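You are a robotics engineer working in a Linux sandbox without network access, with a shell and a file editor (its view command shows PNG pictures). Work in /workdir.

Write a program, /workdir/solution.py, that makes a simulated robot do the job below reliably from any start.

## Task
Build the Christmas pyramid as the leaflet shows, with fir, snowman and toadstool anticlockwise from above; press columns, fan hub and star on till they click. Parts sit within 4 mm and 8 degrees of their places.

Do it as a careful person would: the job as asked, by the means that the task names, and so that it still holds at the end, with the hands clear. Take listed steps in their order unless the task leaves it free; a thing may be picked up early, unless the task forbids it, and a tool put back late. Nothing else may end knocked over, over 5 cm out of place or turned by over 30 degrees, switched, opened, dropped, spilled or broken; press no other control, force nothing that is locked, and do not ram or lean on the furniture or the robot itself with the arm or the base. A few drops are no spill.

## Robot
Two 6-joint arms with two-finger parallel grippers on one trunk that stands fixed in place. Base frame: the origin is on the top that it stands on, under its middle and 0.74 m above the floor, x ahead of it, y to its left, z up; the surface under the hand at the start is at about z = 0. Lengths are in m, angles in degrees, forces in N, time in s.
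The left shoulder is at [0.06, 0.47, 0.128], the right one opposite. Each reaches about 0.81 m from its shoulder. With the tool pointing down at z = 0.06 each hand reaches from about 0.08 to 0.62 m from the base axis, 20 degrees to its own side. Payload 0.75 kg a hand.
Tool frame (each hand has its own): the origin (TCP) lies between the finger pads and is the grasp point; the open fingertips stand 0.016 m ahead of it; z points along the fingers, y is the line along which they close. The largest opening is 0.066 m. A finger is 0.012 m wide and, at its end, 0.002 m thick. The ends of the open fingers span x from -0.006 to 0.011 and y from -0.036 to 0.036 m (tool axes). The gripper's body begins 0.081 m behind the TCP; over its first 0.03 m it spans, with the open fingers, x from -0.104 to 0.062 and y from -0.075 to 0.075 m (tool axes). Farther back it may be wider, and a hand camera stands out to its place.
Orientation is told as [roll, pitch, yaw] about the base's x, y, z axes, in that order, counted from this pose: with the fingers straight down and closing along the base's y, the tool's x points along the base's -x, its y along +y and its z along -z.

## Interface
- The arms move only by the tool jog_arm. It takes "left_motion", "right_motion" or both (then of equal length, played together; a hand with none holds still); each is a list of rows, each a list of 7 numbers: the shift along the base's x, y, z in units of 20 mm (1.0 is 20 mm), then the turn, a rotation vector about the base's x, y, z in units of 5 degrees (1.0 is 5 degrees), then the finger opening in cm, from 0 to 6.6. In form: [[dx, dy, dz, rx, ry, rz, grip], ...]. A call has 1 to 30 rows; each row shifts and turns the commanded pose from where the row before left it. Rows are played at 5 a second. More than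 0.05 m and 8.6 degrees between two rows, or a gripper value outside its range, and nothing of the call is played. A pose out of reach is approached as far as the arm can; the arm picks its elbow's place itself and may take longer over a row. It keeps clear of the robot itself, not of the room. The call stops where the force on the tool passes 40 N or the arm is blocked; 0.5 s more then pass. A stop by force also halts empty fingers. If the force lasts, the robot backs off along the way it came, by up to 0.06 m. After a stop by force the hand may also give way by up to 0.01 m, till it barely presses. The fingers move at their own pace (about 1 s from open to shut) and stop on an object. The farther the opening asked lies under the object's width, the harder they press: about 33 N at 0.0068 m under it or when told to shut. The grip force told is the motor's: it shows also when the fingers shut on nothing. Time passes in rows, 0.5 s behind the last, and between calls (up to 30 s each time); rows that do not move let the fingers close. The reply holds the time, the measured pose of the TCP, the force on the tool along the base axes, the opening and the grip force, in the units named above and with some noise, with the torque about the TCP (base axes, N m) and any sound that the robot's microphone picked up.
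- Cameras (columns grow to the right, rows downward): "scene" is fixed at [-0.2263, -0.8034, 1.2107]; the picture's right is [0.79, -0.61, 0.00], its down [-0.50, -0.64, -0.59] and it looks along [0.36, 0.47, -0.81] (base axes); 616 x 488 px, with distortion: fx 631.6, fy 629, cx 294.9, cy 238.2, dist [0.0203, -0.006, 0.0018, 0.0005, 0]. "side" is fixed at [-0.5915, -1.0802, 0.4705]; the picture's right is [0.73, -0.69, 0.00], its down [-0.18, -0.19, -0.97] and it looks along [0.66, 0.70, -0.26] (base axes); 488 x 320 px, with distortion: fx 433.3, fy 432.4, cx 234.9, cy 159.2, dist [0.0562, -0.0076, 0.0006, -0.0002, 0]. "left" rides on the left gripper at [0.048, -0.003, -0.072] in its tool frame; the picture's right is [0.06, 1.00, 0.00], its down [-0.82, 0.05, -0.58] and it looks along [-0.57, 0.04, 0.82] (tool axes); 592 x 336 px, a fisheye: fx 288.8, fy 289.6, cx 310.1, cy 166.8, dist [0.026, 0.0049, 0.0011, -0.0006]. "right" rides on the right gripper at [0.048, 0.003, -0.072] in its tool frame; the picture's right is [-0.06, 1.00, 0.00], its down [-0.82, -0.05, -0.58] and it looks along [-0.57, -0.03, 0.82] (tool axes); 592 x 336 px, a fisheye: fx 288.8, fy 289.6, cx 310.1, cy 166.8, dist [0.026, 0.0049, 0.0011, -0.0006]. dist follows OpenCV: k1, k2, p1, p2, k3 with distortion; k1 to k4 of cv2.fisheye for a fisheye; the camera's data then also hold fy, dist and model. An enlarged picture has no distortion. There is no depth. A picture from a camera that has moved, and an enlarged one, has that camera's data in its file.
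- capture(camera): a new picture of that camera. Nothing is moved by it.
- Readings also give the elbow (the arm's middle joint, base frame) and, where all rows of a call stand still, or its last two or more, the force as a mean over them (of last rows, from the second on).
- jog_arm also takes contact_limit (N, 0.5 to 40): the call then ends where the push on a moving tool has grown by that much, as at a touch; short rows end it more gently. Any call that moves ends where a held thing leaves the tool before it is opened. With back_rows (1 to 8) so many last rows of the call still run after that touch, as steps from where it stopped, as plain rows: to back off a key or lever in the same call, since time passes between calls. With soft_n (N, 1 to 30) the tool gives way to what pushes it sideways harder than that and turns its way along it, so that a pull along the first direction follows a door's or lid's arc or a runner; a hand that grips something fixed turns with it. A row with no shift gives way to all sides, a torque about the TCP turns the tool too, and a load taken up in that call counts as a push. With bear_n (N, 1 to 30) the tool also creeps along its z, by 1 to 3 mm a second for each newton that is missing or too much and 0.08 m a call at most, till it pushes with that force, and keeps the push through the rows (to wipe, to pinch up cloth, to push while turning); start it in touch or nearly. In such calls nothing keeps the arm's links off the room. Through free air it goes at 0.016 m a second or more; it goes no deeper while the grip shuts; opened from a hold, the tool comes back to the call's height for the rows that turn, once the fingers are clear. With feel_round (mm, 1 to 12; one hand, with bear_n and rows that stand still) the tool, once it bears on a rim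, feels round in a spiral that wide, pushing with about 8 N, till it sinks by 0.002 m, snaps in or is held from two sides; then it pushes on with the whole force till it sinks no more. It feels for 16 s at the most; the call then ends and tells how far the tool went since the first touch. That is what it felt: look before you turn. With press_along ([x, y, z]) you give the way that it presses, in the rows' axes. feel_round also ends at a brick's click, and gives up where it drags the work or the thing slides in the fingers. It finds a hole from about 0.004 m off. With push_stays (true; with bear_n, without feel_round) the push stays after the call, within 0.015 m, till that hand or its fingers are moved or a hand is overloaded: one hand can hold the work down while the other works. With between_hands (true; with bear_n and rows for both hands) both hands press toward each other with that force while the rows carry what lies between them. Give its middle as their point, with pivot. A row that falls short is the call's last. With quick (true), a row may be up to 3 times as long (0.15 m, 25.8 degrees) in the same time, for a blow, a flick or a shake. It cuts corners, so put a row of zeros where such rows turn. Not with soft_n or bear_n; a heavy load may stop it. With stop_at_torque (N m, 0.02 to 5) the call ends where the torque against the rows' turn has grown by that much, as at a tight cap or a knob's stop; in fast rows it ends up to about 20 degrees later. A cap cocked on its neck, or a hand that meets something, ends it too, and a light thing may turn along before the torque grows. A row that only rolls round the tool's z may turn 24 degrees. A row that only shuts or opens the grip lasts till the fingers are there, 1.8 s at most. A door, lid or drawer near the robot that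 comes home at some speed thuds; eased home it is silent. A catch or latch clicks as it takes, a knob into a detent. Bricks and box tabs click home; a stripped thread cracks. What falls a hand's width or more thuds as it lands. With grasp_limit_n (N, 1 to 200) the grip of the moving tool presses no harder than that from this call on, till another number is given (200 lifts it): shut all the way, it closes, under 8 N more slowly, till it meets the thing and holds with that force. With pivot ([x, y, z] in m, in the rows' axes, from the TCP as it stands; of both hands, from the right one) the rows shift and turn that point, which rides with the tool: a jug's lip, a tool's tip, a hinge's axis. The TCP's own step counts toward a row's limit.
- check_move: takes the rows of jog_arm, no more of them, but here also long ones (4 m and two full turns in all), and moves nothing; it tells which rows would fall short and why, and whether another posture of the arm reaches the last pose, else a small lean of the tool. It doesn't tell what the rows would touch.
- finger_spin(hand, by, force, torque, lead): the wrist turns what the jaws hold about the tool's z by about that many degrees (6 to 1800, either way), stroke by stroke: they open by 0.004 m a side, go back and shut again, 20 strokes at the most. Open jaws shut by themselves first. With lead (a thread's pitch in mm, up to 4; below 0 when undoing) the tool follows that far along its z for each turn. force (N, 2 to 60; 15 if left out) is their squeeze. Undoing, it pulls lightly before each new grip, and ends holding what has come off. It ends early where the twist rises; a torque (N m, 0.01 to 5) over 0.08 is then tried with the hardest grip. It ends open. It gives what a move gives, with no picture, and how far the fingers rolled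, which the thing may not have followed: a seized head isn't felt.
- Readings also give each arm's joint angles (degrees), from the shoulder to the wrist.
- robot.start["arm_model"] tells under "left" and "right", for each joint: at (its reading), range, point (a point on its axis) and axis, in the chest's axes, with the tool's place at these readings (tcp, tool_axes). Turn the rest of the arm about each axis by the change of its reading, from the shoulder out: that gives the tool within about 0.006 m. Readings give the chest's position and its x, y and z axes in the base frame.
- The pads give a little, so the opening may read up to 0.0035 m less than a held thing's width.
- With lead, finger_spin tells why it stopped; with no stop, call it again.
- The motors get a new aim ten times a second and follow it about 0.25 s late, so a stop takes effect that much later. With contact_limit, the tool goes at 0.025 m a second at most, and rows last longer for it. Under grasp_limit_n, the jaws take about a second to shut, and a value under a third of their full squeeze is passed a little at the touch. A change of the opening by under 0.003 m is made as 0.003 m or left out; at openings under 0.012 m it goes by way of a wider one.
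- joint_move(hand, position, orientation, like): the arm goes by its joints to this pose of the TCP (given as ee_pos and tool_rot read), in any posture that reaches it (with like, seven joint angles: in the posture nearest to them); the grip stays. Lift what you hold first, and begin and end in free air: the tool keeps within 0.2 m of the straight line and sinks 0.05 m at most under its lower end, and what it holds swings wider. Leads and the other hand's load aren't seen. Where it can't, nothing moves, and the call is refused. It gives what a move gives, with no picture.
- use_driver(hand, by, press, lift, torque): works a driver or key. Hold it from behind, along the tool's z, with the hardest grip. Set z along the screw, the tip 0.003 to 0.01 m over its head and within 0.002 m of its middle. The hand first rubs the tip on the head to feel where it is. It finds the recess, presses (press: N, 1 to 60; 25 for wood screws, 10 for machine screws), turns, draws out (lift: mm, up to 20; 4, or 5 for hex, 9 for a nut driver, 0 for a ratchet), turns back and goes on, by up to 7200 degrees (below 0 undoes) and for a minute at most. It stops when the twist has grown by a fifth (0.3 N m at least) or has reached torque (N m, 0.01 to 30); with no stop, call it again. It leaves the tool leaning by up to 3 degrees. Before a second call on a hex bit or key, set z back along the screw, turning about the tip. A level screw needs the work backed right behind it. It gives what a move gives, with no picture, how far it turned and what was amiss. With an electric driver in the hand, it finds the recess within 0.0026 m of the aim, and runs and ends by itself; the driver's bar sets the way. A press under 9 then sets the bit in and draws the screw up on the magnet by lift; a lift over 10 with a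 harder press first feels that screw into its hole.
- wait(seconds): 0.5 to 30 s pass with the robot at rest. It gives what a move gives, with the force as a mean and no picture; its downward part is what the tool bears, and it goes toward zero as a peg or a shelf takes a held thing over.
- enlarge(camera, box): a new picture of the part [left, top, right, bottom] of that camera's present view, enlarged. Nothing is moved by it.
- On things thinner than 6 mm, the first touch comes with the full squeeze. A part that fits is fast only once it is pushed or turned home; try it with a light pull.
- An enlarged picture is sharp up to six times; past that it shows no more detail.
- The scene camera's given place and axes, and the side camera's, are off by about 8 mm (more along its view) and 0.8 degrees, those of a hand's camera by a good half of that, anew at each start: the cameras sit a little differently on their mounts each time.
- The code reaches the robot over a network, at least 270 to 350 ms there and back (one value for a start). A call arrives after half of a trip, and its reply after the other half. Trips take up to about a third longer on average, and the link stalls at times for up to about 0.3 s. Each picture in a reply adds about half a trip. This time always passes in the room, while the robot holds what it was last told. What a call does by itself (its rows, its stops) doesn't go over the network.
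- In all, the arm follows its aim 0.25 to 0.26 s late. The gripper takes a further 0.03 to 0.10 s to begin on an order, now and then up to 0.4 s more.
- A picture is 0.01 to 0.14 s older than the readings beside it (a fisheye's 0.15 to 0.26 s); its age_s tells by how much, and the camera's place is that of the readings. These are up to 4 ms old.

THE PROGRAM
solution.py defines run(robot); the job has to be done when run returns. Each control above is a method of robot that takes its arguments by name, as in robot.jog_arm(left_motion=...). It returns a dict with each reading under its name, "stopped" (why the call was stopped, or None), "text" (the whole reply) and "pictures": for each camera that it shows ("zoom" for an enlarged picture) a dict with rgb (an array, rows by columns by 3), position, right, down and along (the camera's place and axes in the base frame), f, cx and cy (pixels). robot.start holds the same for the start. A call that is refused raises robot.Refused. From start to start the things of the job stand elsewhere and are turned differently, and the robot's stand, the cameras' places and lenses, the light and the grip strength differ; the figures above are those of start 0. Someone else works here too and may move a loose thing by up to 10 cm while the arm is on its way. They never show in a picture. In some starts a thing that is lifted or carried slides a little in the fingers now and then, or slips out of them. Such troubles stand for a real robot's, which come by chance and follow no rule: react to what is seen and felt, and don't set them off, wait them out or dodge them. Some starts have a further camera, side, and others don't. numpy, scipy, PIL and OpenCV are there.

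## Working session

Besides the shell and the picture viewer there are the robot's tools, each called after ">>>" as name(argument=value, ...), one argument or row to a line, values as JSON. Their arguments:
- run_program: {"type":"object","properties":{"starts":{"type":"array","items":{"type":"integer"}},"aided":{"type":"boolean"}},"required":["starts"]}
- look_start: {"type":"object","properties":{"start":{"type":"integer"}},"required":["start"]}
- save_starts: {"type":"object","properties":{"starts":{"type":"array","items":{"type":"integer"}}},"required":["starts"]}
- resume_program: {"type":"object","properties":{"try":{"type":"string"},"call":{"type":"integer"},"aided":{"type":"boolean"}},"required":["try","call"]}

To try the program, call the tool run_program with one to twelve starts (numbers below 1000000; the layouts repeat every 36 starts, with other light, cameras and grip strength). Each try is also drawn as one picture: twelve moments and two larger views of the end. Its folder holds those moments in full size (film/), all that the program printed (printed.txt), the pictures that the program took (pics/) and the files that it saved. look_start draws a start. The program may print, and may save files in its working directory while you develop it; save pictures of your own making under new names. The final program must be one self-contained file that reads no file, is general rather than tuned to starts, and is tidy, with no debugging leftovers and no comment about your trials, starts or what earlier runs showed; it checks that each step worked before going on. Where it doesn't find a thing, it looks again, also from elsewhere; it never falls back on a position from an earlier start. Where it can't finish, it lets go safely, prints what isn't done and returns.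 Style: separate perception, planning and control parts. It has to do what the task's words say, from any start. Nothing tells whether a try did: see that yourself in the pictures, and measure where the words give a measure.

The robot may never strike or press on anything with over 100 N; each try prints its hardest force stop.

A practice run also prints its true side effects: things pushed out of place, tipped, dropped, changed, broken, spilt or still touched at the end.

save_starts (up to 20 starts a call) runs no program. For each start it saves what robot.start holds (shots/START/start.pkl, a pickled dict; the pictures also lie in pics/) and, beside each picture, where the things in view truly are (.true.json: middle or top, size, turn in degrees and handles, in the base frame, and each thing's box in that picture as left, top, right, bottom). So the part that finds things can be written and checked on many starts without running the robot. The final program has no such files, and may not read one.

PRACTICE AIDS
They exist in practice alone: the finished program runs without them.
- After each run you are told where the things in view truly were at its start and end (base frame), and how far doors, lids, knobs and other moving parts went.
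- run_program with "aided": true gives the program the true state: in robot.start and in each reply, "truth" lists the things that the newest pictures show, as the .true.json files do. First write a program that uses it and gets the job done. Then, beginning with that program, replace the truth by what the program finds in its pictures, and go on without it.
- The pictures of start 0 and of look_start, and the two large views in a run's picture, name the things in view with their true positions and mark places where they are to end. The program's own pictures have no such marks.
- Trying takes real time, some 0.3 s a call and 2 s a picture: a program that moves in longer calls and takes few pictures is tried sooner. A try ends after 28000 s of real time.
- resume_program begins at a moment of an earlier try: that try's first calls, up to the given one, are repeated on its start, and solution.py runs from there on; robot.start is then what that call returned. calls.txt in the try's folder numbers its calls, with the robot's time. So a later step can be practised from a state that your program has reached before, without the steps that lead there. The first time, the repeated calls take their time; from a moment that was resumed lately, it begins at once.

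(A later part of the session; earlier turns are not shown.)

```bash
cd /workdir; cat src/90_job.py
```

```text
# ----------------------------------------------------------------------------
# The job
# ----------------------------------------------------------------------------

class Seat:
    """A place for a part on a holder: how deep the two engage, and how deep a part goes unpressed."""

    def __init__(self, kind, holder, place, depth, clicks=False, yaw=0.0):
        self.kind, self.holder, self.offset = kind, holder, upright(np.array(place) * MM, yaw)
        self.depth, self.clicks, self.fast, self.part = depth * MM, clicks, False, None
        self.snug = 3 * MM if kind in (TURNTABLE, TAPER, YOKE) else self.depth - 5 * MM
        self.rise, self.shoves = self.depth + 0.022, 0

    @property
    def pose(self):
        return self.holder.part.pose @ self.offset

    def spin_to(self, pose):
        """Take on the turn of a part at this pose, as far as the seat leaves that free."""
        self.offset = spun_to_suit(self.offset, self.kind, inverse(self.holder.part.pose) @ pose)

    def occupant(self, views, things):
        """The part that these views show at the seat, or None."""
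        others = [thing for thing in things if thing is not self.part]
        fit = settle(views, self.kind, self.pose, others, spread(0.7 * MM, 4, 6, 5 * MM), 5 * MM)
        trace(f"occupant {self.kind.name} q{fit.quality:.2f} n{fit.count} {fit.count and twist_between(self.pose, fit.pose) / TW}", 0, views[-1], self.kind, fit.pose if fit.count else self.pose)  # dev
        return Thing(self.kind, fit.pose, fit.quality) if fit.quality > 0.45 else None

    def holds_home(self, part, slack=1.0):
        off = twist_between(self.pose, part.pose) / (slack + 0.15 * self.shoves)
        return self.fast if self.clicks else norm(off[:3]) < 2.8 * MM and norm(off[3:5]) < 5.5 * DEG

    def catches(self, part):
        """Whether a loose part has entered this seat, so that a push may bring it home."""
        off = twist_between(self.pose, part.pose)
        return self.shoves < 2 and norm(off[:2]) < 5 * MM and off[2] < self.snug + 2 * MM and norm(off[3:5]) < 12 * DEG


def leaflet_steps(base):
    """The seats of each step of the leaflet, from the turntable to the star."""
    ground = Seat(BASE, None, (0, 0, 0), 0)
    ground.part = base
    turntable = Seat(TURNTABLE, ground, (0, 0, 28.1), 17)
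    hub = Seat(HUB, turntable, (0, 0, 120), 15, clicks=True)
    return [[turntable],
            [Seat(kind, turntable, at, 10) for kind, at in zip((FIR, SNOWMAN, TOADSTOOL), thirds(34, 7.2))],
            [Seat(COLUMN, ground, at, 12.5, clicks=True) for at in thirds(68.5, 24.3)],
            [Seat(TAPER, ground, at, 15.7) for at in thirds(83.41, 24.3, 60 * DEG)],
            [Seat(YOKE, ground, (0, 0, 129.1), 34)],
            [hub],
            [Seat(VANE, hub, polar(19.3, k * 60 * DEG, 21), 16, yaw=k * 60 * DEG) for k in range(6)],
            [Seat(STAR, hub, (0, 0, 21), 9.8, clicks=True)]]


Goal = namedtuple("Goal", "seat pose turn")


class Job:
    """Works through the leaflet, and takes stock after every setback."""

    MOST_MOVES, MOST_SETBACKS = 120, 20

    def __init__(self, robot):
        self.bench = Bench(robot)
        self.steps, self.handling = None, None
        self.early_moves, self.cleared_for = 9, None

    @property
    def step(self):
        """The first step of the leaflet that is not complete."""
        return next((step for step in self.steps if any(seat.part is None for seat in step)), [])

    def goals(self, seat):
        """The poses in which a part may be set on a seat."""
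        pose = seat.pose
        if seat.kind in (TURNTABLE, HUB):
            towards = self.bench.arms[seat.kind is TURNTABLE].chain.shoulder - pose[:3, 3]
            return [upright(pose[:3, 3], np.arctan2(towards[1], towards[0]))]
        return list(pose @ turns_about_z(np.arange(12) * 15 * DEG if seat.kind is STAR else [0]))

    def holds(self, kind, poses, rise, without=(), close=True):
        """For each arm, the ways to hold a part at these poses."""
        focus = [apply(pose, GRIPS[kind][0].point) for pose in poses] if close else ()
        return [Holds(arm, kind, poses, [self.bench.space(arm, without, focus)] * len(poses), rise)
                for arm in self.bench.arms]

    def endings(self, seats, without):
        """The goals on these seats, also with the fan turned first, and each arm's ways to reach them."""
        kind, rotor = seats[0].kind, self.bench.rotor
        can_turn = kind is VANE and seats[0].holder.part.fitted and not without
        goals, spaces = [], []
        for turn in np.array([0, 20, -20, 40, -40, 60, -60]) * DEG if can_turn else [0]:
            if turn:
                rotor.move_to(rotor.pose @ upright((0, 0, 0), turn))
            more = [Goal(seat, pose, turn) for seat in seats for pose in self.goals(seat)]
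            focus = [apply(goal.pose, GRIPS[kind][0].point) for goal in more]
            goals += more
            spaces += [[self.bench.space(arm, without, focus) for arm in self.bench.arms]] * len(more)
            if turn:
                rotor.move_to(rotor.pose @ upright((0, 0, 0), -turn))
        ends = [Holds(arm, kind, [goal.pose for goal in goals], own, seats[0].rise).bar_rough()
                for arm, own in zip(self.bench.arms, zip(*spaces))]
        for end in ends:
            end.costs += np.array([2.5 + abs(goal.turn) if goal.turn else 0 for goal in goals])[:, None, None]
        return goals, ends

    def plan(self, seats):
        """The best next leg, with its part and its goal: a seat, or a stop on the table."""
        kind, bench = seats[0].kind, self.bench
        astray = [part for part in bench.loose(kind) if norm((part.middle - bench.base.middle)[:2]) < 0.1][:1]
        goals, ends = self.endings(seats, astray)
        starts = {part: self.holds(kind, [part.pose], lift_of(kind), [part]) for part in astray or bench.loose(kind)}
        plans, stops = [], {}
        for pauses, part in product(range(3), starts):
            if min([plan[0] for plan in plans], default=np.inf) > 10 * pauses or not pauses:
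                if pauses == 1:
                    poses = stopping_poses(part, bench.things, bench.stand)
                    stops[part] = poses, self.holds(kind, poses, LIFT, [part], close=False)
                leg = first_leg(starts[part], *[stops[part][1] for _ in range(pauses)], ends)
                if leg:
                    goal = Goal(None, stops[part][0][leg.goal], 0) if pauses else goals[leg.goal]
                    plans.append((leg.cost + 5 * pauses, part, leg, goal))
        if not plans:
            raise Setback(f"no {kind.name} can be brought to its place")
        return min(plans, key=lambda plan: plan[0])[1:]

    @contextmanager
    def rehearsal(self, step):
        """Pretend for a while that all steps before this one are done."""
        empty = [seat for earlier in self.steps[:self.steps.index(step)] for seat in earlier if seat.part is None]
        for seat in empty:
            self.fill(seat, Thing(seat.kind, seat.pose))
        yield
        for seat in empty[::-1]:
            self.clear(seat)

    def plan_ahead(self):
        """A leg to a better spot for a vane or star that could not be taken from beside the pyramid, or None."""
        bench = self.bench
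        for step in self.steps[max(len(self.steps) - 2, self.steps.index(self.step) + 1):]:
            kind, gone = step[0].kind, [thing for thing in bench.things[2:] if thing.kind in GRIPS]
            gone = [thing for thing in gone if thing not in bench.base.family]
            with self.rehearsal(step):
                _, ends = self.endings(step, gone)
            for part in bench.loose(kind):
                with self.rehearsal(self.steps[-1]):
                    direct = first_leg(self.holds(kind, [part.pose], LIFT, gone), ends)
                    if direct and direct.cost < 9:
                        continue
                    poses = stopping_poses(part, bench.things, bench.stand)
                    stops = self.holds(kind, poses, LIFT, [part], close=False)
                starts = self.holds(kind, [part.pose], LIFT, [part])
                leg = first_leg(starts, stops, ends) or (None if direct else first_leg(starts, stops, stops, ends))
                if leg and not (direct and direct.cost < leg.cost + 2):
                    return part, leg, Goal(None, poses[leg.goal], 0)
        return None

    def next_move(self):
        """The part to take next, with its leg and its goal."""
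        seats = [seat for seat in self.step if seat.part is None]
        for seat, part in product(seats, self.bench.loose(seats[0].kind)):
            if seat.catches(part):
                holds = [each.bar_rough() for each in self.holds(part.kind, [part.pose], 0.0, [part])]
                leg = first_leg(holds, holds)
                if leg:
                    return part, leg, Goal(seat, seat.pose, 0)
        if self.steps.index(self.step) >= 2 and self.early_moves and self.cleared_for is not self.step:
            move = self.plan_ahead()
            if move:
                self.early_moves -= 1
                return move
            self.cleared_for = self.step
        if seats[0].kind is not VANE:
            seats = [max(seats, key=lambda seat: norm(seat.pose[:3, 3] - self.bench.arms[1].chain.shoulder))]
        return self.plan(seats)

    def turn_fan(self, hub, angle):
        rotor = self.bench.rotor
        angles, plans = angle * np.array([1, 0.75, 0.5, 0.3]), []
        for vane in hub.fitted:
            poses = rotor.pose @ turns_about_z(angles) @ inverse(rotor.pose) @ vane.pose
            ends = [end.bar_rough() for end in self.holds(VANE, poses, 0.0, rotor.family)]
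            for end in ends:
                end.costs += np.array([0, 4, 8, 12])[:, None, None]
            leg = first_leg(self.holds(VANE, [vane.pose], 0.0, [vane]), ends)
            plans += [(leg, vane)] if leg else []
        if not plans:
            raise Setback("the fan cannot be turned")
        leg, vane = min(plans, key=lambda plan: plan[0].cost)
        trace(f"== turn fan {angle / DEG:.0f} by {angles[leg.goal] / DEG:.0f} {desc(leg)}", 0)  # dev
        self.handling = Handling(self.bench, vane, leg)
        self.handling.swing(rotor, angles[leg.goal])
        self.handling = None
        if not self.bench.confirm(hub, self.bench.look_at(hub)):
            raise Setback("the fan is not as it was left")

    def advance(self):
        """Bring one part to a seat of the present step, or nearer to it."""
        part, leg, goal = self.next_move()
        if goal.turn:
            self.turn_fan(goal.seat.holder.part, goal.turn)
            return
        trace(f"== {part.kind.name} {desc(leg)} {'' if goal.seat else 'stop'} at {part.pose[:3, 3] * 1e3}", 0)  # dev
        self.handling = Handling(self.bench, part, leg)
        if goal.seat is None:
            self.handling.take()
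            self.handling.put_down(goal.pose)
            self.handling = None
            return
        if goal.seat.catches(part):
            trace("shove", 0)  # dev
            goal.seat.shoves += 1
            self.handling.shove(goal.seat)
        else:
            self.handling.take()
            self.handling.fit(goal.seat)
        self.inspect(part, goal.seat)

    def fill(self, seat, part):
        seat.spin_to(part.pose)
        part.pose, seat.part = seat.pose, part
        seat.holder.part.fitted.append(part)
        self.bench.things += [] if part in self.bench.things else [part]

    def clear(self, seat):
        seat.holder.part.fitted.remove(seat.part)
        self.bench.things.remove(seat.part)
        seat.part = None

    def examine(self, seat, things, slack=1.0):
        """Look at a seat from up to three sides, till a part is seen to be home there; returns what is seen."""
        views, subject = [], seat.part or Thing(seat.kind, seat.pose)
        for _ in range(3):
            views.append(self.bench.look_at(subject, views))
            self.bench.confirm(seat.holder.part, views[-1])
            seen = seat.occupant(views, things)
            if seen and seat.holds_home(seen, slack):
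                break
        return seen, views[-1]

    def inspect(self, part, seat):
        """Look whether a part that was let go is home in its seat, and where the pyramid now stands."""
        self.fill(seat, part)
        try:
            seen, view = self.examine(seat, self.bench.things)
            if not (seen and seat.holds_home(seen)):
                raise Setback(f"the {part.kind.name} is not seen to be home")
        except Setback:
            if not seat.fast:
                seat.holder.part.fitted.remove(part)
                seat.part = None
            raise
        seat.spin_to(seen.pose)
        part.pose, self.handling = seat.pose, None
        if part.kind in (TURNTABLE, HUB):
            self.bench.confirm(part, view)

    def review(self, step, views):
        """See anew which seats of a step are filled; returns the parts that sit there but are not home."""
        bench, holder = self.bench, step[0].holder.part
        close = []
        for _ in range(2):
            close.append(bench.look_at(holder, close))
            bench.confirm(holder, close[-1])
        former = [seat for seat in step if seat.part and not seat.fast]
        for seat in former:
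            self.clear(seat)
        if step[0].kind is FIR:
            def filled(pose):
                holder.move_to(pose)
                return sum(seat.occupant(close, bench.base.family) is not None for seat in step)

            holder.move_to(max(holder.pose @ turns_about_z(holder.kind.turns), key=filled))
        astray = []
        for seat in [seat for seat in step if seat.part is None]:
            slack = 1.5 if seat in former else 1.0
            seen = seat.occupant(views + close, bench.base.family)
            if (seen or seat in former) and not (seen and seat.holds_home(seen, slack)):
                seen = self.examine(seat, bench.base.family, slack)[0]
            if seen and seat.holds_home(seen, slack):
                self.fill(seat, seen)
            elif seen:
                astray.append(seen)
        return astray

    def list_parts(self, views, astray=()):
        """Find the loose parts, looking from more sides while some are missing."""
        for slant in np.array([42, 14]) * DEG:
            if self.bench.list_loose(views, astray):
                return
            views = self.bench.survey_anew(slant) + views
        self.bench.list_loose(views, astray)

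    def set_aside(self):
        """Put the part that is still in a hand down on a free spot of the table."""
        handling, bench = self.handling, self.bench
        bench.floor = 0.0
        bench.take_turn(handling.arm)
        handling.part.pose = handling.arm.tool @ handling.arm.load.pose
        poses = stopping_poses(handling.part, bench.things, bench.stand)
        leg = leg_down(Holds(handling.arm, handling.kind, poses, [bench.space(handling.arm)] * len(poses), LIFT),
                       handling.leg.grip)
        if leg is None:
            raise Setback(f"there is no spot to put the {handling.kind.name} down")
        trace(f"== set aside {handling.kind.name} {desc(leg)}", 0)  # dev
        handling.leg = leg
        handling.put_down(poses[leg.goal])

    def withdraw(self):
        """Break off what a hand was doing, and take it out of the way."""
        arm = self.bench.working
        if self.handling:
            self.handling.break_off()
        if arm:
            self.bench.park(arm)
        for arm in self.bench.arms:
            if not arm.in_charge:
                arm.take_over()

    def prepare(self):
        views = self.bench.get_ready()
        self.steps = leaflet_steps(self.bench.base)
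        self.list_parts(views)

    def recover(self):
        self.withdraw()
        views = self.bench.survey_anew(SURVEY_SLANT)
        self.list_parts(views, self.review(self.step, views) if self.step else [])
        if self.handling and self.handling.arm.load:
            self.set_aside()
        self.handling, self.cleared_for = None, None

    def run(self):
        setbacks, troubled = 0, False
        for _ in range(self.MOST_MOVES):
            try:
                checkpoint(self, troubled)  # dev
                if self.steps is None:
                    self.prepare()
                elif troubled:
                    self.recover()
                elif self.step:
                    self.advance()
                else:
                    break
                troubled = False
            except (Setback, ValueError) as setback:
                trace(f"!! {setback} | {self.bench.working and self.bench.working.reply['stopped']}", -1)  # dev
                isinstance(setback, Setback) or trace(__import__("traceback").format_exc(limit=-4), -1)  # dev
                print(f"Setback: {setback}; taking stock.")
                setbacks, troubled = setbacks + 1, True
                if setbacks > self.MOST_SETBACKS:
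                    break
        self.finish()

    def finish(self):
        """Leave the hands empty and clear, and tell what is not done."""
        handling = self.handling
        if handling and handling.arm.load:
            with suppress(Setback, ValueError):
                self.set_aside()
        if handling and handling.arm.load:
            with suppress(Setback, ValueError):
                handling.feel_down(handling.arm.tool[2, 3] - 0.02)
        try:
            if handling:
                handling.open()
            self.withdraw()
        except (Setback, ValueError) as setback:
            print(f"While stopping: {setback}.")
        undone = [seat.kind.name for step in self.steps or [] for seat in step if seat.part is None]
        if self.steps is None or undone:
            print("Not fitted:", ", ".join(undone) or "any part")
        else:
            print("The pyramid is built.")
```

```bash
cd /workdir; cat src/80_handling.py; cat src/75_bench.py
```

```text
# ----------------------------------------------------------------------------
# Control: taking a part up, and fitting it
# ----------------------------------------------------------------------------

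LIFT = 0.03
HOVER = 2 * MM
EMPTY_GAP = 2.5 * MM

# Where to try for a seat, one after the other: toward the camera, since depth is seen least well, and across.
TRIALS = np.array([(0, 0), (1.0, 0), (-1.0, 0), (2.1, 0), (0.5, 1.2), (0.5, -1.2), (-2.1, 0)]) * MM

# How a vane is leant, millimetre by millimetre, on its way out of the tray.
ROCKING = np.array([0 * EX] + [EX, -EX, 0 * EX, EY, -EY, 0 * EX] * 2) * 4 * DEG


def lift_of(kind):
    return LIFT + 0.012 * (kind is YOKE)


def keep_sliding(space, hand, way):
    """The way with its start set aside a little, so that no joint stands still and sticks on it."""
    moves = way[0] - way[-1]
    lacking = np.maximum(0.55 * DEG - np.abs(moves), 0) * np.where(moves < 0, -1, 1)
    choices = [lacking, lacking * [-1, 1, 1, 1, 1, 1]]
    aside = max(choices, key=lambda aside: space.clearance(hand, way[0] + aside))
    return way + np.linspace(1, 0, len(way))[:, None] * aside


def spun_to_suit(goal, kind, pose):
    """The goal pose of a part, turned as its symmetry allows to come near another pose."""
    turn = heading(inverse(goal) @ pose)
    step = 2 * np.pi / (kind.folds or 1e6) if kind in (YOKE, VANE) or goal[2, 2] < 0.9 else 1e-6
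    return goal @ upright((0, 0, 0), np.round(turn / step) * step)


def squared_up(held):
    """A vane's pose in the tool once the pads have rolled its shank flat between them."""
    across = held[1, :3] * np.sign(held[1, 1])
    shank = np.array([15, 0, 6]) * MM
    return held @ frame(None, shank) @ frame(rot(EX * np.arctan2(across[2], across[1])), (0, 0, 0)) @ frame(None, -shank)


class Handling:
    """One arm bringing one part along a planned leg."""

    def __init__(self, bench, part, leg):
        self.bench, self.part, self.leg, self.arm, self.kind = bench, part, leg, leg.arm, part.kind
        self.in_part = inverse(part.pose) @ leg.pick
        self.dips = self.kind in (STAR, TAPER) and part.pose[2, 2] < 0.9
        self.caught = False

    def others(self):
        return [thing for thing in self.bench.things if thing is not self.part]

    def see_part(self, views, guess, prior, reach):
        """Fit the part near a guess; where that fails, slide the guess over the last picture first."""
        scenery = bodies_near(self.others(), self.kind, guess)
        fit = fit_body(views, self.kind.meshes, guess, prior, scenery, reach)
        if fit.quality < 0.65:
            start, _ = slide_to_match(views[-1], self.kind.meshes, guess, 4 * reach, scenery)
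            other = fit_body(views, self.kind.meshes, start, prior / 4, scenery, reach)
            fit = other if other.quality > fit.quality + 0.05 else fit
        latest = fit_body(views[-1:], self.kind.meshes, fit.pose, spread(0.5 * MM, 1), scenery, MM) if fit.count else fit
        trace(f"see {self.kind.name} q{fit.quality:.2f} {latest.quality:.2f} n{fit.count} {fit.count and twist_between(guess, fit.pose) / TW}", 1, views[-1], self.kind, fit.pose if fit.count else guess, scenery)  # dev
        if fit.quality < 0.36 or latest.quality < 0.25:
            raise Setback(f"the {self.kind.name} is not where it was")
        return fit.pose

    def go_to(self, tool):
        joints = self.arm.chain.solve(tool)
        if self.arm.chain.leeway(joints) < 0 or not self.arm.move(self.bench.space(self.arm), joints):
            raise Setback(f"the {self.arm.side} arm finds no way with the {self.kind.name}")

    def pad_miss(self):
        """Where the spot to be gripped lies from the middle between the pads (tool axes)."""
        pad = self.leg.grip.pad
        return apply(inverse(self.arm.tool) @ self.part.pose @ self.in_part, pad) - pad

    def straddle(self):
        """Look at the part from close by and put the open fingers round it."""
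        arm, part, grip = self.arm, self.part, self.leg.grip
        self.bench.take_turn(arm)
        arm.opening = grip.wide
        self.go_to(backed(self.leg.pick))
        spot = apply(self.leg.pick, grip.pad)
        views = [arm.shoot(spot)]
        tilt = 0.3 if part.pose[2, 2] > 0.999 or self.kind.rocks else 3
        rise = 0.1 if self.dips else 1.0
        part.move_to(self.see_part(views, part.pose, spread(4 * MM, tilt, 6, 1.2 * MM * rise), 5 * MM))
        space = self.bench.space(arm, [part], [spot])
        for _ in range(2):
            tool = part.pose @ self.in_part
            way = arm.chain.line(backed(tool), tool)
            if norm(tool[:3, 3] - self.leg.pick[:3, 3]) > 0.015 or arm.chain.leeway(way).min() < 0:
                raise Setback(f"the {self.kind.name} has been moved")
            arm.land(keep_sliding(space, grip.hand, way), grip.pad, np.array([2.2, 2.2, 1.6]) * MM, 3, 0.009)
            views = views[:1] + [arm.shoot(spot)]
            part.move_to(self.see_part(views, part.pose, spread(3 * MM, tilt, 4, 3 * MM * rise), 3 * MM))
            trace(f"pad miss {self.pad_miss() * 1e3}", 1)  # dev
            if norm(self.pad_miss()) < 3.5 * MM:
                return views[-1]
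        raise Setback(f"the fingers do not get round the {self.kind.name}")

    def grasp(self):
        """Shut the fingers on the part, down on the table if it lies low; returns the last picture of it."""
        arm, part = self.arm, self.part
        view = self.straddle()
        if self.dips:
            arm.bear(5)
            trace(f"dipped {self.pad_miss() * 1e3} F{arm.reading('ft_force')}", 1)  # dev
        held = shifted(inverse(arm.tool) @ part.pose, -EY * self.pad_miss()[1])
        arm.set_fingers(0.0)
        self.check_hold()
        self.bench.things.remove(part)
        arm.load = Thing(self.kind, held)
        return view

    def take(self):
        """Lift the part; should it slide off its grip, set it back at once."""
        arm, part = self.arm, self.part
        view = self.grasp()
        above = raised(arm.tool, lift_of(self.kind))
        for tray in self.bench.loose(TRAY):
            if self.kind is VANE and part.pose[2, 3] > 0.022 and norm(tray.middle - part.pose[:3, 3]) < 0.085:
                self.work_loose(tray, view)
        arm.glide(above, 0.008)
        if not self.holding and arm.gap > EMPTY_GAP:
            trace(f"slid: gap {arm.gap * 1e3:.1f}", 0)  # dev
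            self.feel_down(lift_of(self.kind))
            self.let_go()
            raise Setback(f"the {self.kind.name} slid in the fingers")
        self.check_hold()

    def work_loose(self, tray, before):
        """Rock a vane up its slot, where it is apt to jam, and give up if the tray comes along."""
        def see_tray(view, vane, prior, reach):
            scenery = [thing.body for thing in self.others() if thing is not tray] + [(VANE.meshes, vane)]
            fit = fit_body([view], TRAY.meshes, tray.pose, prior, scenery, reach)
            return fit.pose if fit.quality > 0.3 else tray.pose

        arm, start, slot = self.arm, self.arm.tool, self.part.pose[:3, 3]
        tray.pose = see_tray(before, self.part.pose, spread(2 * MM, 0.3, 2, 1 * MM), 3 * MM)
        pivot = raised(self.part.pose, -6 * MM)
        tools = [raised(pivot @ frame(rot(lean)) @ inverse(pivot) @ start, step * MM) for step, lean in enumerate(ROCKING)]
        way = arm.chain.solve(np.array(tools))
        if not arm.chain.leeway(way).min() > 0:
            way = arm.chain.line(start, tools[-1])
        arm.follow(way, 0.01)
        view = arm.shoot(slot)
        seen = see_tray(view, view.tool @ arm.load.pose, spread(2 * MM, 5, 2, 6 * MM), 8 * MM)
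        trace(f"tray rise {(apply(seen @ inverse(tray.pose), slot) - slot) * 1e3}", 1, view, TRAY, seen)  # dev
        if apply(seen @ inverse(tray.pose), slot)[2] > slot[2] + 4.5 * MM:
            arm.glide(start, 0.005)
            self.let_go()
            raise Setback("the vane sticks in the tray")

    @property
    def holding(self):
        return -(8 if self.leg.grip.rough else 5) * MM < self.arm.gap - self.leg.grip.width < 8 * MM

    def check_hold(self):
        trace(f"gap {self.arm.gap * 1e3:.1f} of {self.leg.grip.width * 1e3:.1f} force {self.arm.reading('finger_force')}", 2)  # dev
        if not self.holding:
            raise Setback(f"the {self.kind.name} is not between the fingers")

    def break_off(self):
        """After a setback, lift a part that is still held and free, or else open the fingers."""
        arm = self.arm
        arm.shunned += [tool for tool in (self.leg.pick, self.leg.place) if tool is not None]
        arm.play([arm.command] * 3)
        if arm.load and arm.gap > EMPTY_GAP and not self.caught:
            way = arm.chain.line(arm.tool, raised(arm.tool, lift_of(self.kind)))
            way = way[np.logical_and.accumulate(arm.chain.leeway(way) > -5 * DEG)]
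            if len(way) > 1:
                arm.follow(way, 0.008)
        else:
            self.open()

    def open(self):
        self.arm.load = None
        if self.arm.opening < self.leg.grip.wide:
            self.arm.set_fingers(min(WIDEST, max(self.leg.grip.wide, self.arm.gap + 6 * MM)))

    def feel_down(self, depth):
        """Lower the part step by step, by this depth at most, till it stands on something."""
        start = self.arm.tool
        for drop in np.linspace(0, depth, 2 + int(depth / (6 * MM)))[1:]:
            self.arm.glide(raised(start, -drop), 0.004)
            trace(f"feel down {drop * 1e3:.0f}: {(start - self.arm.tool)[2, 3] * 1e3:.1f}", 1)  # dev
            if (start - self.arm.tool)[2, 3] < drop - 4 * MM:
                return

    def see_in_hand(self, point):
        """Take a picture, and from it learn how the part sits between the fingers."""
        if self.kind is VANE and self.arm.gap < 10 * MM:
            self.arm.load.pose = squared_up(self.arm.load.pose)
        view = self.arm.shoot(point)
        guess = view.tool @ self.arm.load.pose
        prior = spread_about(guess, backed(view.tool, -0.009), np.array([1.2, 0.6, 1.2]) * MM, (2, 4, 3))
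        self.arm.load.pose = inverse(view.tool) @ self.see_part([view], guess, prior, 4 * MM)
        return view

    def tool_for(self, goal):
        held = self.arm.load.pose
        return spun_to_suit(goal, self.kind, self.leg.place @ held) @ inverse(held)

    def let_go(self):
        arm = self.arm
        arm.ease()
        self.part.pose = arm.tool @ arm.load.pose
        self.bench.things.append(self.part)
        self.open()
        arm.glide(backed(arm.tool), 0.012)

    def put_down(self, goal):
        """Stand or lay the part on the table, as nearly in the goal's pose as there is room for."""
        arm, grip = self.arm, self.leg.grip
        self.go_to(raised(self.leg.place, LIFT if self.holding else 2 * LIFT))
        if arm.gap < EMPTY_GAP:
            raise Setback(f"the {self.kind.name} is not between the fingers")
        try:
            self.check_hold()
            self.see_in_hand(goal[:3, 3])
        except Setback:
            self.feel_down((arm.tool - self.leg.place)[2, 3] + 2 * MM)
        else:
            space, twist = self.bench.space(arm), twist_between(self.leg.place, self.tool_for(goal))
            for share in (1, 0.6, 0.3, 0):
                tool = nudged(self.leg.place, share * twist)
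                tool = raised(tool, -lowest(self.kind, tool @ arm.load.pose))
                postures = arm.chain.solve(np.array([tool, backed(tool)]))
                if arm.chain.leeway(postures).min() > 0 and min(space.clearance(grip.hand, each) for each in postures) > 0:
                    break
            arm.glide(raised(tool, -2 * MM), 0.005)
        self.let_go()
        self.part.pose = shifted(spun_to_suit(goal, self.kind, self.part.pose),
                                 (self.part.pose - goal)[:3, 3] * [1, 1, 0])

    def swing(self, rotor, angle):
        """Turn the fan by one of its vanes, held loosely between the fingers."""
        arm, grip = self.arm, self.leg.grip
        self.straddle()
        arm.set_fingers(grip.width + 4 * MM)
        turns = turns_about_z(np.linspace(0, angle + np.sign(angle) * 3 * DEG, 10))
        way = arm.chain.solve(rotor.pose @ turns @ inverse(rotor.pose) @ arm.tool)
        arm.follow(way[np.logical_and.accumulate(arm.chain.leeway(way) > 0)], 0.014)
        turn = heading(inverse(self.part.pose) @ arm.tool @ inverse(self.in_part)) - np.sign(angle) * 3 * DEG
        rotor.move_to(rotor.pose @ upright((0, 0, 0), turn))
        arm.set_fingers(grip.wide)
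        arm.glide(backed(arm.tool), 0.012)

    def height_over(self, goal):
        return (self.arm.tool @ self.arm.load.pose)[2, 3] - goal[2, 3]

    def fit(self, seat):
        """Set the part on or into its seat, and press it home if it clicks."""
        arm, grip = self.arm, self.leg.grip
        self.go_to(raised(self.leg.place, seat.rise))
        arm.clicked = False
        for toward, across in TRIALS:
            self.check_hold()
            view = self.see_in_hand(seat.pose[:3, 3])
            if not self.bench.confirm(seat.holder.part, view, (self.kind.meshes, view.tool @ arm.load.pose)):
                raise Setback("the pyramid is not where it was")
            sight = unit((view.eye - seat.pose[:3, 3]) * [1, 1, 0])
            tool = shifted(self.tool_for(seat.pose), toward * sight + across * np.cross(EZ, sight))
            hover = raised(tool, seat.depth + HOVER)
            way = arm.chain.line(raised(hover, 0.013), hover)
            space, home = self.bench.space(arm, focus=[tool[:3, 3]]), arm.chain.solve(tool)
            if arm.chain.leeway(np.vstack([way, home])).min() < 0 or space.clearance(Hand(grip.width), home) < -1 * MM:
                raise Setback(f"the {self.kind.name} sits badly in the fingers")
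            tip = apply(arm.load.pose, EZ * self.kind.verts[:, 2].min())
            arm.land(keep_sliding(space, Hand(grip.width), way), tip, np.array([0.8, 0.8, 2.0]) * MM, 5, 0.004)
            if self.sink(seat, tool):
                break
            arm.glide(raised(tool, seat.rise), 0.008)
        else:
            raise Setback(f"the {self.kind.name} does not go into its place")
        self.push_home(seat)

    def sink(self, seat, tool):
        """Lower the part in short steps for as long as it follows; True if it got well in."""
        for left in np.r_[np.arange(seat.depth - 4.5 * MM, 2 * MM, -6 * MM), -1 * MM]:
            self.arm.glide(raised(tool, left), 0.003)
            trace(f"sink to {left * 1e3:.1f}: at {self.height_over(seat.pose) * 1e3:.1f} off {((self.arm.tool @ self.arm.load.pose) - seat.pose)[:2, 3] * 1e3} F{self.arm.reading('ft_force')} {sounds(self.arm)}", 1)  # dev
            before = np.inf
            for _ in range(3):
                height = self.height_over(seat.pose)
                if not left + 3 * MM < height < before - 1.5 * MM:
                    break
                self.arm.bear(5)
                before = height
                trace(f" bear: at {self.height_over(seat.pose) * 1e3:.1f} F{self.arm.reading('ft_force')} {sounds(self.arm)}", 1)  # dev
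            self.caught = self.height_over(seat.pose) < seat.snug
            if self.height_over(seat.pose) > left + 3 * MM:
                break
        return self.caught

    def push_home(self, seat):
        """Push a part that has entered its seat the rest of the way, and let go."""
        if seat.clicks:
            self.press(seat)
            seat.fast = self.arm.clicked
        else:
            for push in (8, 12):
                if self.height_over(seat.pose) > 2.2 * MM:
                    self.arm.bear(push)
                    trace(f" push {push}: at {self.height_over(seat.pose) * 1e3:.1f}", 1)  # dev
        seat.spin_to(self.arm.tool @ self.arm.load.pose)
        self.let_go()

    def shove(self, seat):
        """Take hold again of a part that sits too high in its seat, and push it home."""
        self.caught, self.arm.clicked = True, False
        self.grasp()
        self.push_home(seat)

    def press(self, seat):
        """Push harder and harder till the part clicks."""
        for push in (12, 18, 23, 28, 33, 37):
            if self.arm.clicked or self.height_over(seat.pose) < -8 * MM:
                return
            try:
                self.arm.bear(push)
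            except Setback:
                return
            trace(f" press {push}: at {self.height_over(seat.pose) * 1e3:.1f} off {((self.arm.tool @ self.arm.load.pose) - seat.pose)[:2, 3] * 1e3} F{self.arm.reading('ft_force')} {sounds(self.arm)}", 1)  # dev

# ----------------------------------------------------------------------------
# Control: both arms at the table, and looking with them
# ----------------------------------------------------------------------------

UNSURVEYED_FLOOR, DOUBTFUL_FLOOR = 0.28, 0.125
SURVEY_SLANT = 27 * DEG


class Bench:
    """The two arms, of which one works at a time, and what is known to stand on the table."""

    def __init__(self, robot):
        self.arms = [Arm(robot, side) for side in ("left", "right")]
        self.stand = stand_balls([arm.chain for arm in self.arms])
        self.things, self.floor, self.working = [], UNSURVEYED_FLOOR, None

    @property
    def base(self):
        return self.things[0]

    @property
    def rotor(self):
        return next((part for part in self.base.fitted if part.kind is TURNTABLE), None)

    def loose(self, kind):
        return [thing for thing in self.things if thing.kind is kind and thing not in self.base.family]

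    def other(self, arm):
        return self.arms[arm is self.arms[0]]

    def parked(self, arm):
        return arm.chain.solve(frame(rot(EY * -10 * DEG) @ TOOL_DOWN, arm.chain.shoulder + [0.25, 0, 0.18]))

    def space(self, arm, without=(), focus=()):
        other = self.other(arm)
        fixed = np.vstack([self.stand, arm_balls(other.chain, other.joints if arm is self.working or not self.working
                                                 else self.parked(other))])
        return Space(arm, [thing for thing in self.things if thing not in without], fixed, self.floor, focus)

    def park(self, arm):
        if not arm.move(self.space(arm), self.parked(arm)):
            raise Setback(f"the {arm.side} arm finds no way back")

    def take_turn(self, arm):
        """Get the other arm out of this one's way."""
        if self.working not in (arm, None):
            self.park(self.working)
        self.working = arm

    def view(self, arm, target, size, distances, dislike, raised=12 * DEG, subject=None):
        """Take a picture of the target from the least disliked place that is free and shows it."""
        self.take_turn(arm)
        space, hand, mount = self.space(arm), arm.hand if arm.load else Hand(WIDEST), arm.calibration.mount
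        postures, sights = viewpoints(arm.chain, mount, target, distances, raised)
        points = apply(subject.pose, subject.kind.coarse[::5]) if subject else target[None]
        costs = travel(arm.joints, postures) + dislike(postures, sights)
        choices = []
        for index in np.argsort(costs):
            if len(choices) >= 12 and costs[index] > min(choices)[0] or len(choices) >= 60:
                break
            if space.clearance(hand, postures[index]) > 0.022:
                eye = (arm.chain.forward(postures[index]) @ mount)[:3, 3]
                choices.append((costs[index] + 60 * (1 - share_in_sight(space, eye, points, [subject])), index))
        for _, index in sorted(choices)[:6]:
            if arm.move(space, postures[index]):
                if not arm.load and arm.opening < WIDEST:
                    arm.set_fingers(WIDEST)
                view = arm.shoot(target, size)
                view.riders += [(arm.load.kind.meshes, view.tool @ arm.load.pose)] if arm.load else []
                return view
        return None

    def look_at(self, thing, earlier=()):
        """A slanting picture of a thing, from another side than the earlier ones."""
        def dislike(_, sights):
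            cost = 50 * np.abs(np.arccos(-unit(sights)[:, 2]) - 48 * DEG)
            for view in earlier:
                cost += 80 * np.maximum(unit(sights) @ unit(thing.middle - view.eye) - 0.6, 0)
            return cost

        for arm in (self.working, self.other(self.working)):
            view = self.view(arm, thing.middle, 0.26, (0.2, 0.24, 0.29), dislike, subject=thing)
            if view is not None:
                return view
        raise Setback(f"there is no view of the {thing.kind.name}")

    def correct(self, holder, pose):
        """Shift the pyramid, and turn it or its rotor, so that one of its members comes to this pose."""
        turning = self.base if holder is self.base else self.rotor
        turning.move_to(turning.pose @ upright((0, 0, 0), heading(inverse(holder.pose) @ pose)))
        self.base.move_to(shifted(self.base.pose, (pose - holder.pose)[:3, 3]))

    def confirm(self, holder, view, *bodies):
        """Correct the pyramid's pose by a picture, most finely at one holder; False if it is not there."""
        def scenery(left_out):
            others = [thing for thing in self.things if thing not in left_out]
            return bodies_near(others, BASE, self.base.pose) + list(bodies)

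        base = self.base
        self.correct(base, shifted(base.pose, -EZ * base.pose[2, 3]))
        if holder is not base:
            self.correct(holder, spin_to_match(view, holder, scenery(holder.family)))
        fit = fit_body([view], base.assembly, base.pose, spread(3 * MM, 0.05, 1, 0.7 * MM), scenery(base.family), 6 * MM)
        trace(f"whole q{fit.quality:.2f} n{fit.count} {fit.count and twist_between(base.pose, fit.pose) / TW}", 1)  # dev
        if fit.quality < 0.38:
            trace("whole failed", 0, view, BASE, base.pose)  # dev
            return fit.count < 40
        self.correct(base, fit.pose)
        prior = spread(1 * MM, 0.05, 1 if holder is base else 3, 0.5 * MM)
        fit = fit_body([view], holder.kind.meshes, holder.pose, prior, scenery([holder]))
        trace(f"confirm {holder.kind.name} q{fit.quality:.2f} n{fit.count} {fit.count and twist_between(holder.pose, fit.pose) / TW}", 1, view, holder.kind, fit.pose if fit.count else holder.pose)  # dev
        if fit.quality > 0.4 and fit.count > 30:
            self.correct(holder, fit.pose)
        return True

    def survey(self, arm, slant):
        """Wide pictures from above of this arm's half of the table."""
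        def dislike(_, sights):
            return 60 * np.abs(np.arccos(-unit(sights)[:, 2]) - slant) + 80 * np.linalg.norm(sights, axis=1)

        side = np.sign(arm.chain.shoulder[1])
        spots = [(0.2, 0.5), (0.5, 0.48), (0.5, 0.26), (0.42, 0.05), (0.14, 0.08), (0.14, 0.3), (0.32, 0.3)]
        views = [self.view(arm, np.array([x, side * y, 0]), 1.0, (0.39, 0.43, 0.48), dislike, 10 * DEG) for x, y in spots]
        return [view for view in views if view]

    def survey_anew(self, slant):
        """Survey the whole table from well above it, and find the base again."""
        self.floor = DOUBTFUL_FLOOR
        views = [view for arm in (self.working, self.other(self.working)) for view in self.survey(arm, slant)]
        keepviews(views)  # dev
        base = self.base
        fit = settle(views, BASE, base.pose, base.family[1:])
        found = [] if fit.quality > 0.65 else find(views, BASE, self.things[1:2], within=on_bench)
        best = max(found + [fit], key=lambda each: each.quality)
        trace(f"base anew q{fit.quality:.2f} {best.quality:.2f} {best.quality and twist_between(base.pose, best.pose) / TW}", 0)  # dev
        if best.quality > 0.4:
            turn = wrap(heading(best.pose) - heading(base.pose), 120 * DEG)
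            base.move_to(upright(best.pose[:3, 3], heading(base.pose) + turn))
        return views

    def list_loose(self, views, known=()):
        """Find all that is not fitted, held or known otherwise; True if nothing of the kit is missing."""
        def missing():
            there = self.things + [arm.load for arm in self.arms if arm.load]
            return {kind: count - sum(thing.kind is kind for thing in there) for kind, count in KIT.items()}

        former = [thing for thing in self.things[2:] if thing not in self.base.family + list(known)]
        self.things = self.things[:2] + self.base.family[1:] + list(known)
        self.things += find_loose(views, missing(), self.things, former)
        self.floor = 0.0
        trace(f"stock {[(t.kind.name, round(float(t.quality), 2)) for t in self.things[2:] if t not in self.base.family]} missing {[k.name for k, n in missing().items() if n > 0]}", 0)  # dev
        return max(missing().values()) <= 0

    def calibrate(self, arm, count, distances):
        """Look at the base from telling postures, and correct the arm by what they show."""
        calibration = arm.calibration

        def dullness(postures, sights):
            gains = np.array([calibration.gain(joints - calibration.offsets) for joints in postures])
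            return 14 * (gains.max() - gains) + 200 * np.maximum(0.62 + unit(sights)[:, 2], 0)

        misses = np.full(1, np.inf)
        for _ in range(count + 4):
            if len(calibration.sightings) >= count and misses.max() < 4:
                return
            guess = calibration.target
            view = self.view(arm, guess[:3, 3] + EZ * 0.02, 0.25 + 0.1 / (1 + len(calibration.sightings)), distances,
                             dullness, 10 * DEG)
            if view is None:
                break
            doubt = np.sqrt(np.trace(calibration.doubt(view.read_joints)[:3, :3]))
            start, _ = slide_to_match(view, BASE.meshes, guess, min(0.06, 4 * MM + 3 * doubt))
            fit = fit_body([view], BASE.meshes, start, spread(0.03, 8), reach=min(12 * MM, 3 * MM + doubt))
            fit = fit_body([view], BASE.meshes, fit.pose, spread(0.03, 8)) if fit.count else fit
            if fit.quality > 0.5:
                misses = calibration.add(view.read_joints, view.pose, fit)
        if len(calibration.sightings) < count or misses.max() > 8:
            raise Setback(f"the {arm.side} arm could not be calibrated")

    def get_ready(self):
        """Survey the table, calibrate both arms on the base, and return the survey's views."""
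        self.things, self.floor = [], UNSURVEYED_FLOOR
        for arm in self.arms:
            arm.calibration = Calibration(arm.chain, arm.calibration.told_mount)
            arm.take_over()
            self.park(arm)
        views = []
        for arm in self.arms:
            own = self.survey(arm, SURVEY_SLANT)
            arm.tint = table_tint([view.rgb for view in own])
            for view in own:
                view.tint = arm.tint
            views += own
        bases = [base for view in views for base in find([view], BASE, [], within=on_bench, prior=spread(0.03, 5, 20))]
        if not bases:
            raise Setback("the base was not found")
        base = max(bases, key=lambda base: base.quality + sum(
            other.quality for other in bases if abs(wrap(heading(other.pose) - heading(base.pose), 120 * DEG)) < 12 * DEG))
        for arm in self.arms[::-1]:
            arm.calibration.restart(base.pose)
            self.calibrate(arm, 3, (0.36, 0.42))
        self.align(views)
        self.things, self.floor = [find_leaflet(views)], 0.15
        for arm in self.arms:
            self.calibrate(arm, 8, (0.24, 0.28, 0.32))
        self.align(views)
        self.things, self.floor = [Thing(BASE, self.arms[1].calibration.target), find_leaflet(views)], 0.0
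        keepviews(views)  # dev
        return views

    def align(self, views):
        reconcile(*(arm.calibration for arm in self.arms))
        for view in views:
            self.arms[view.side == "right"].locate(view)
```

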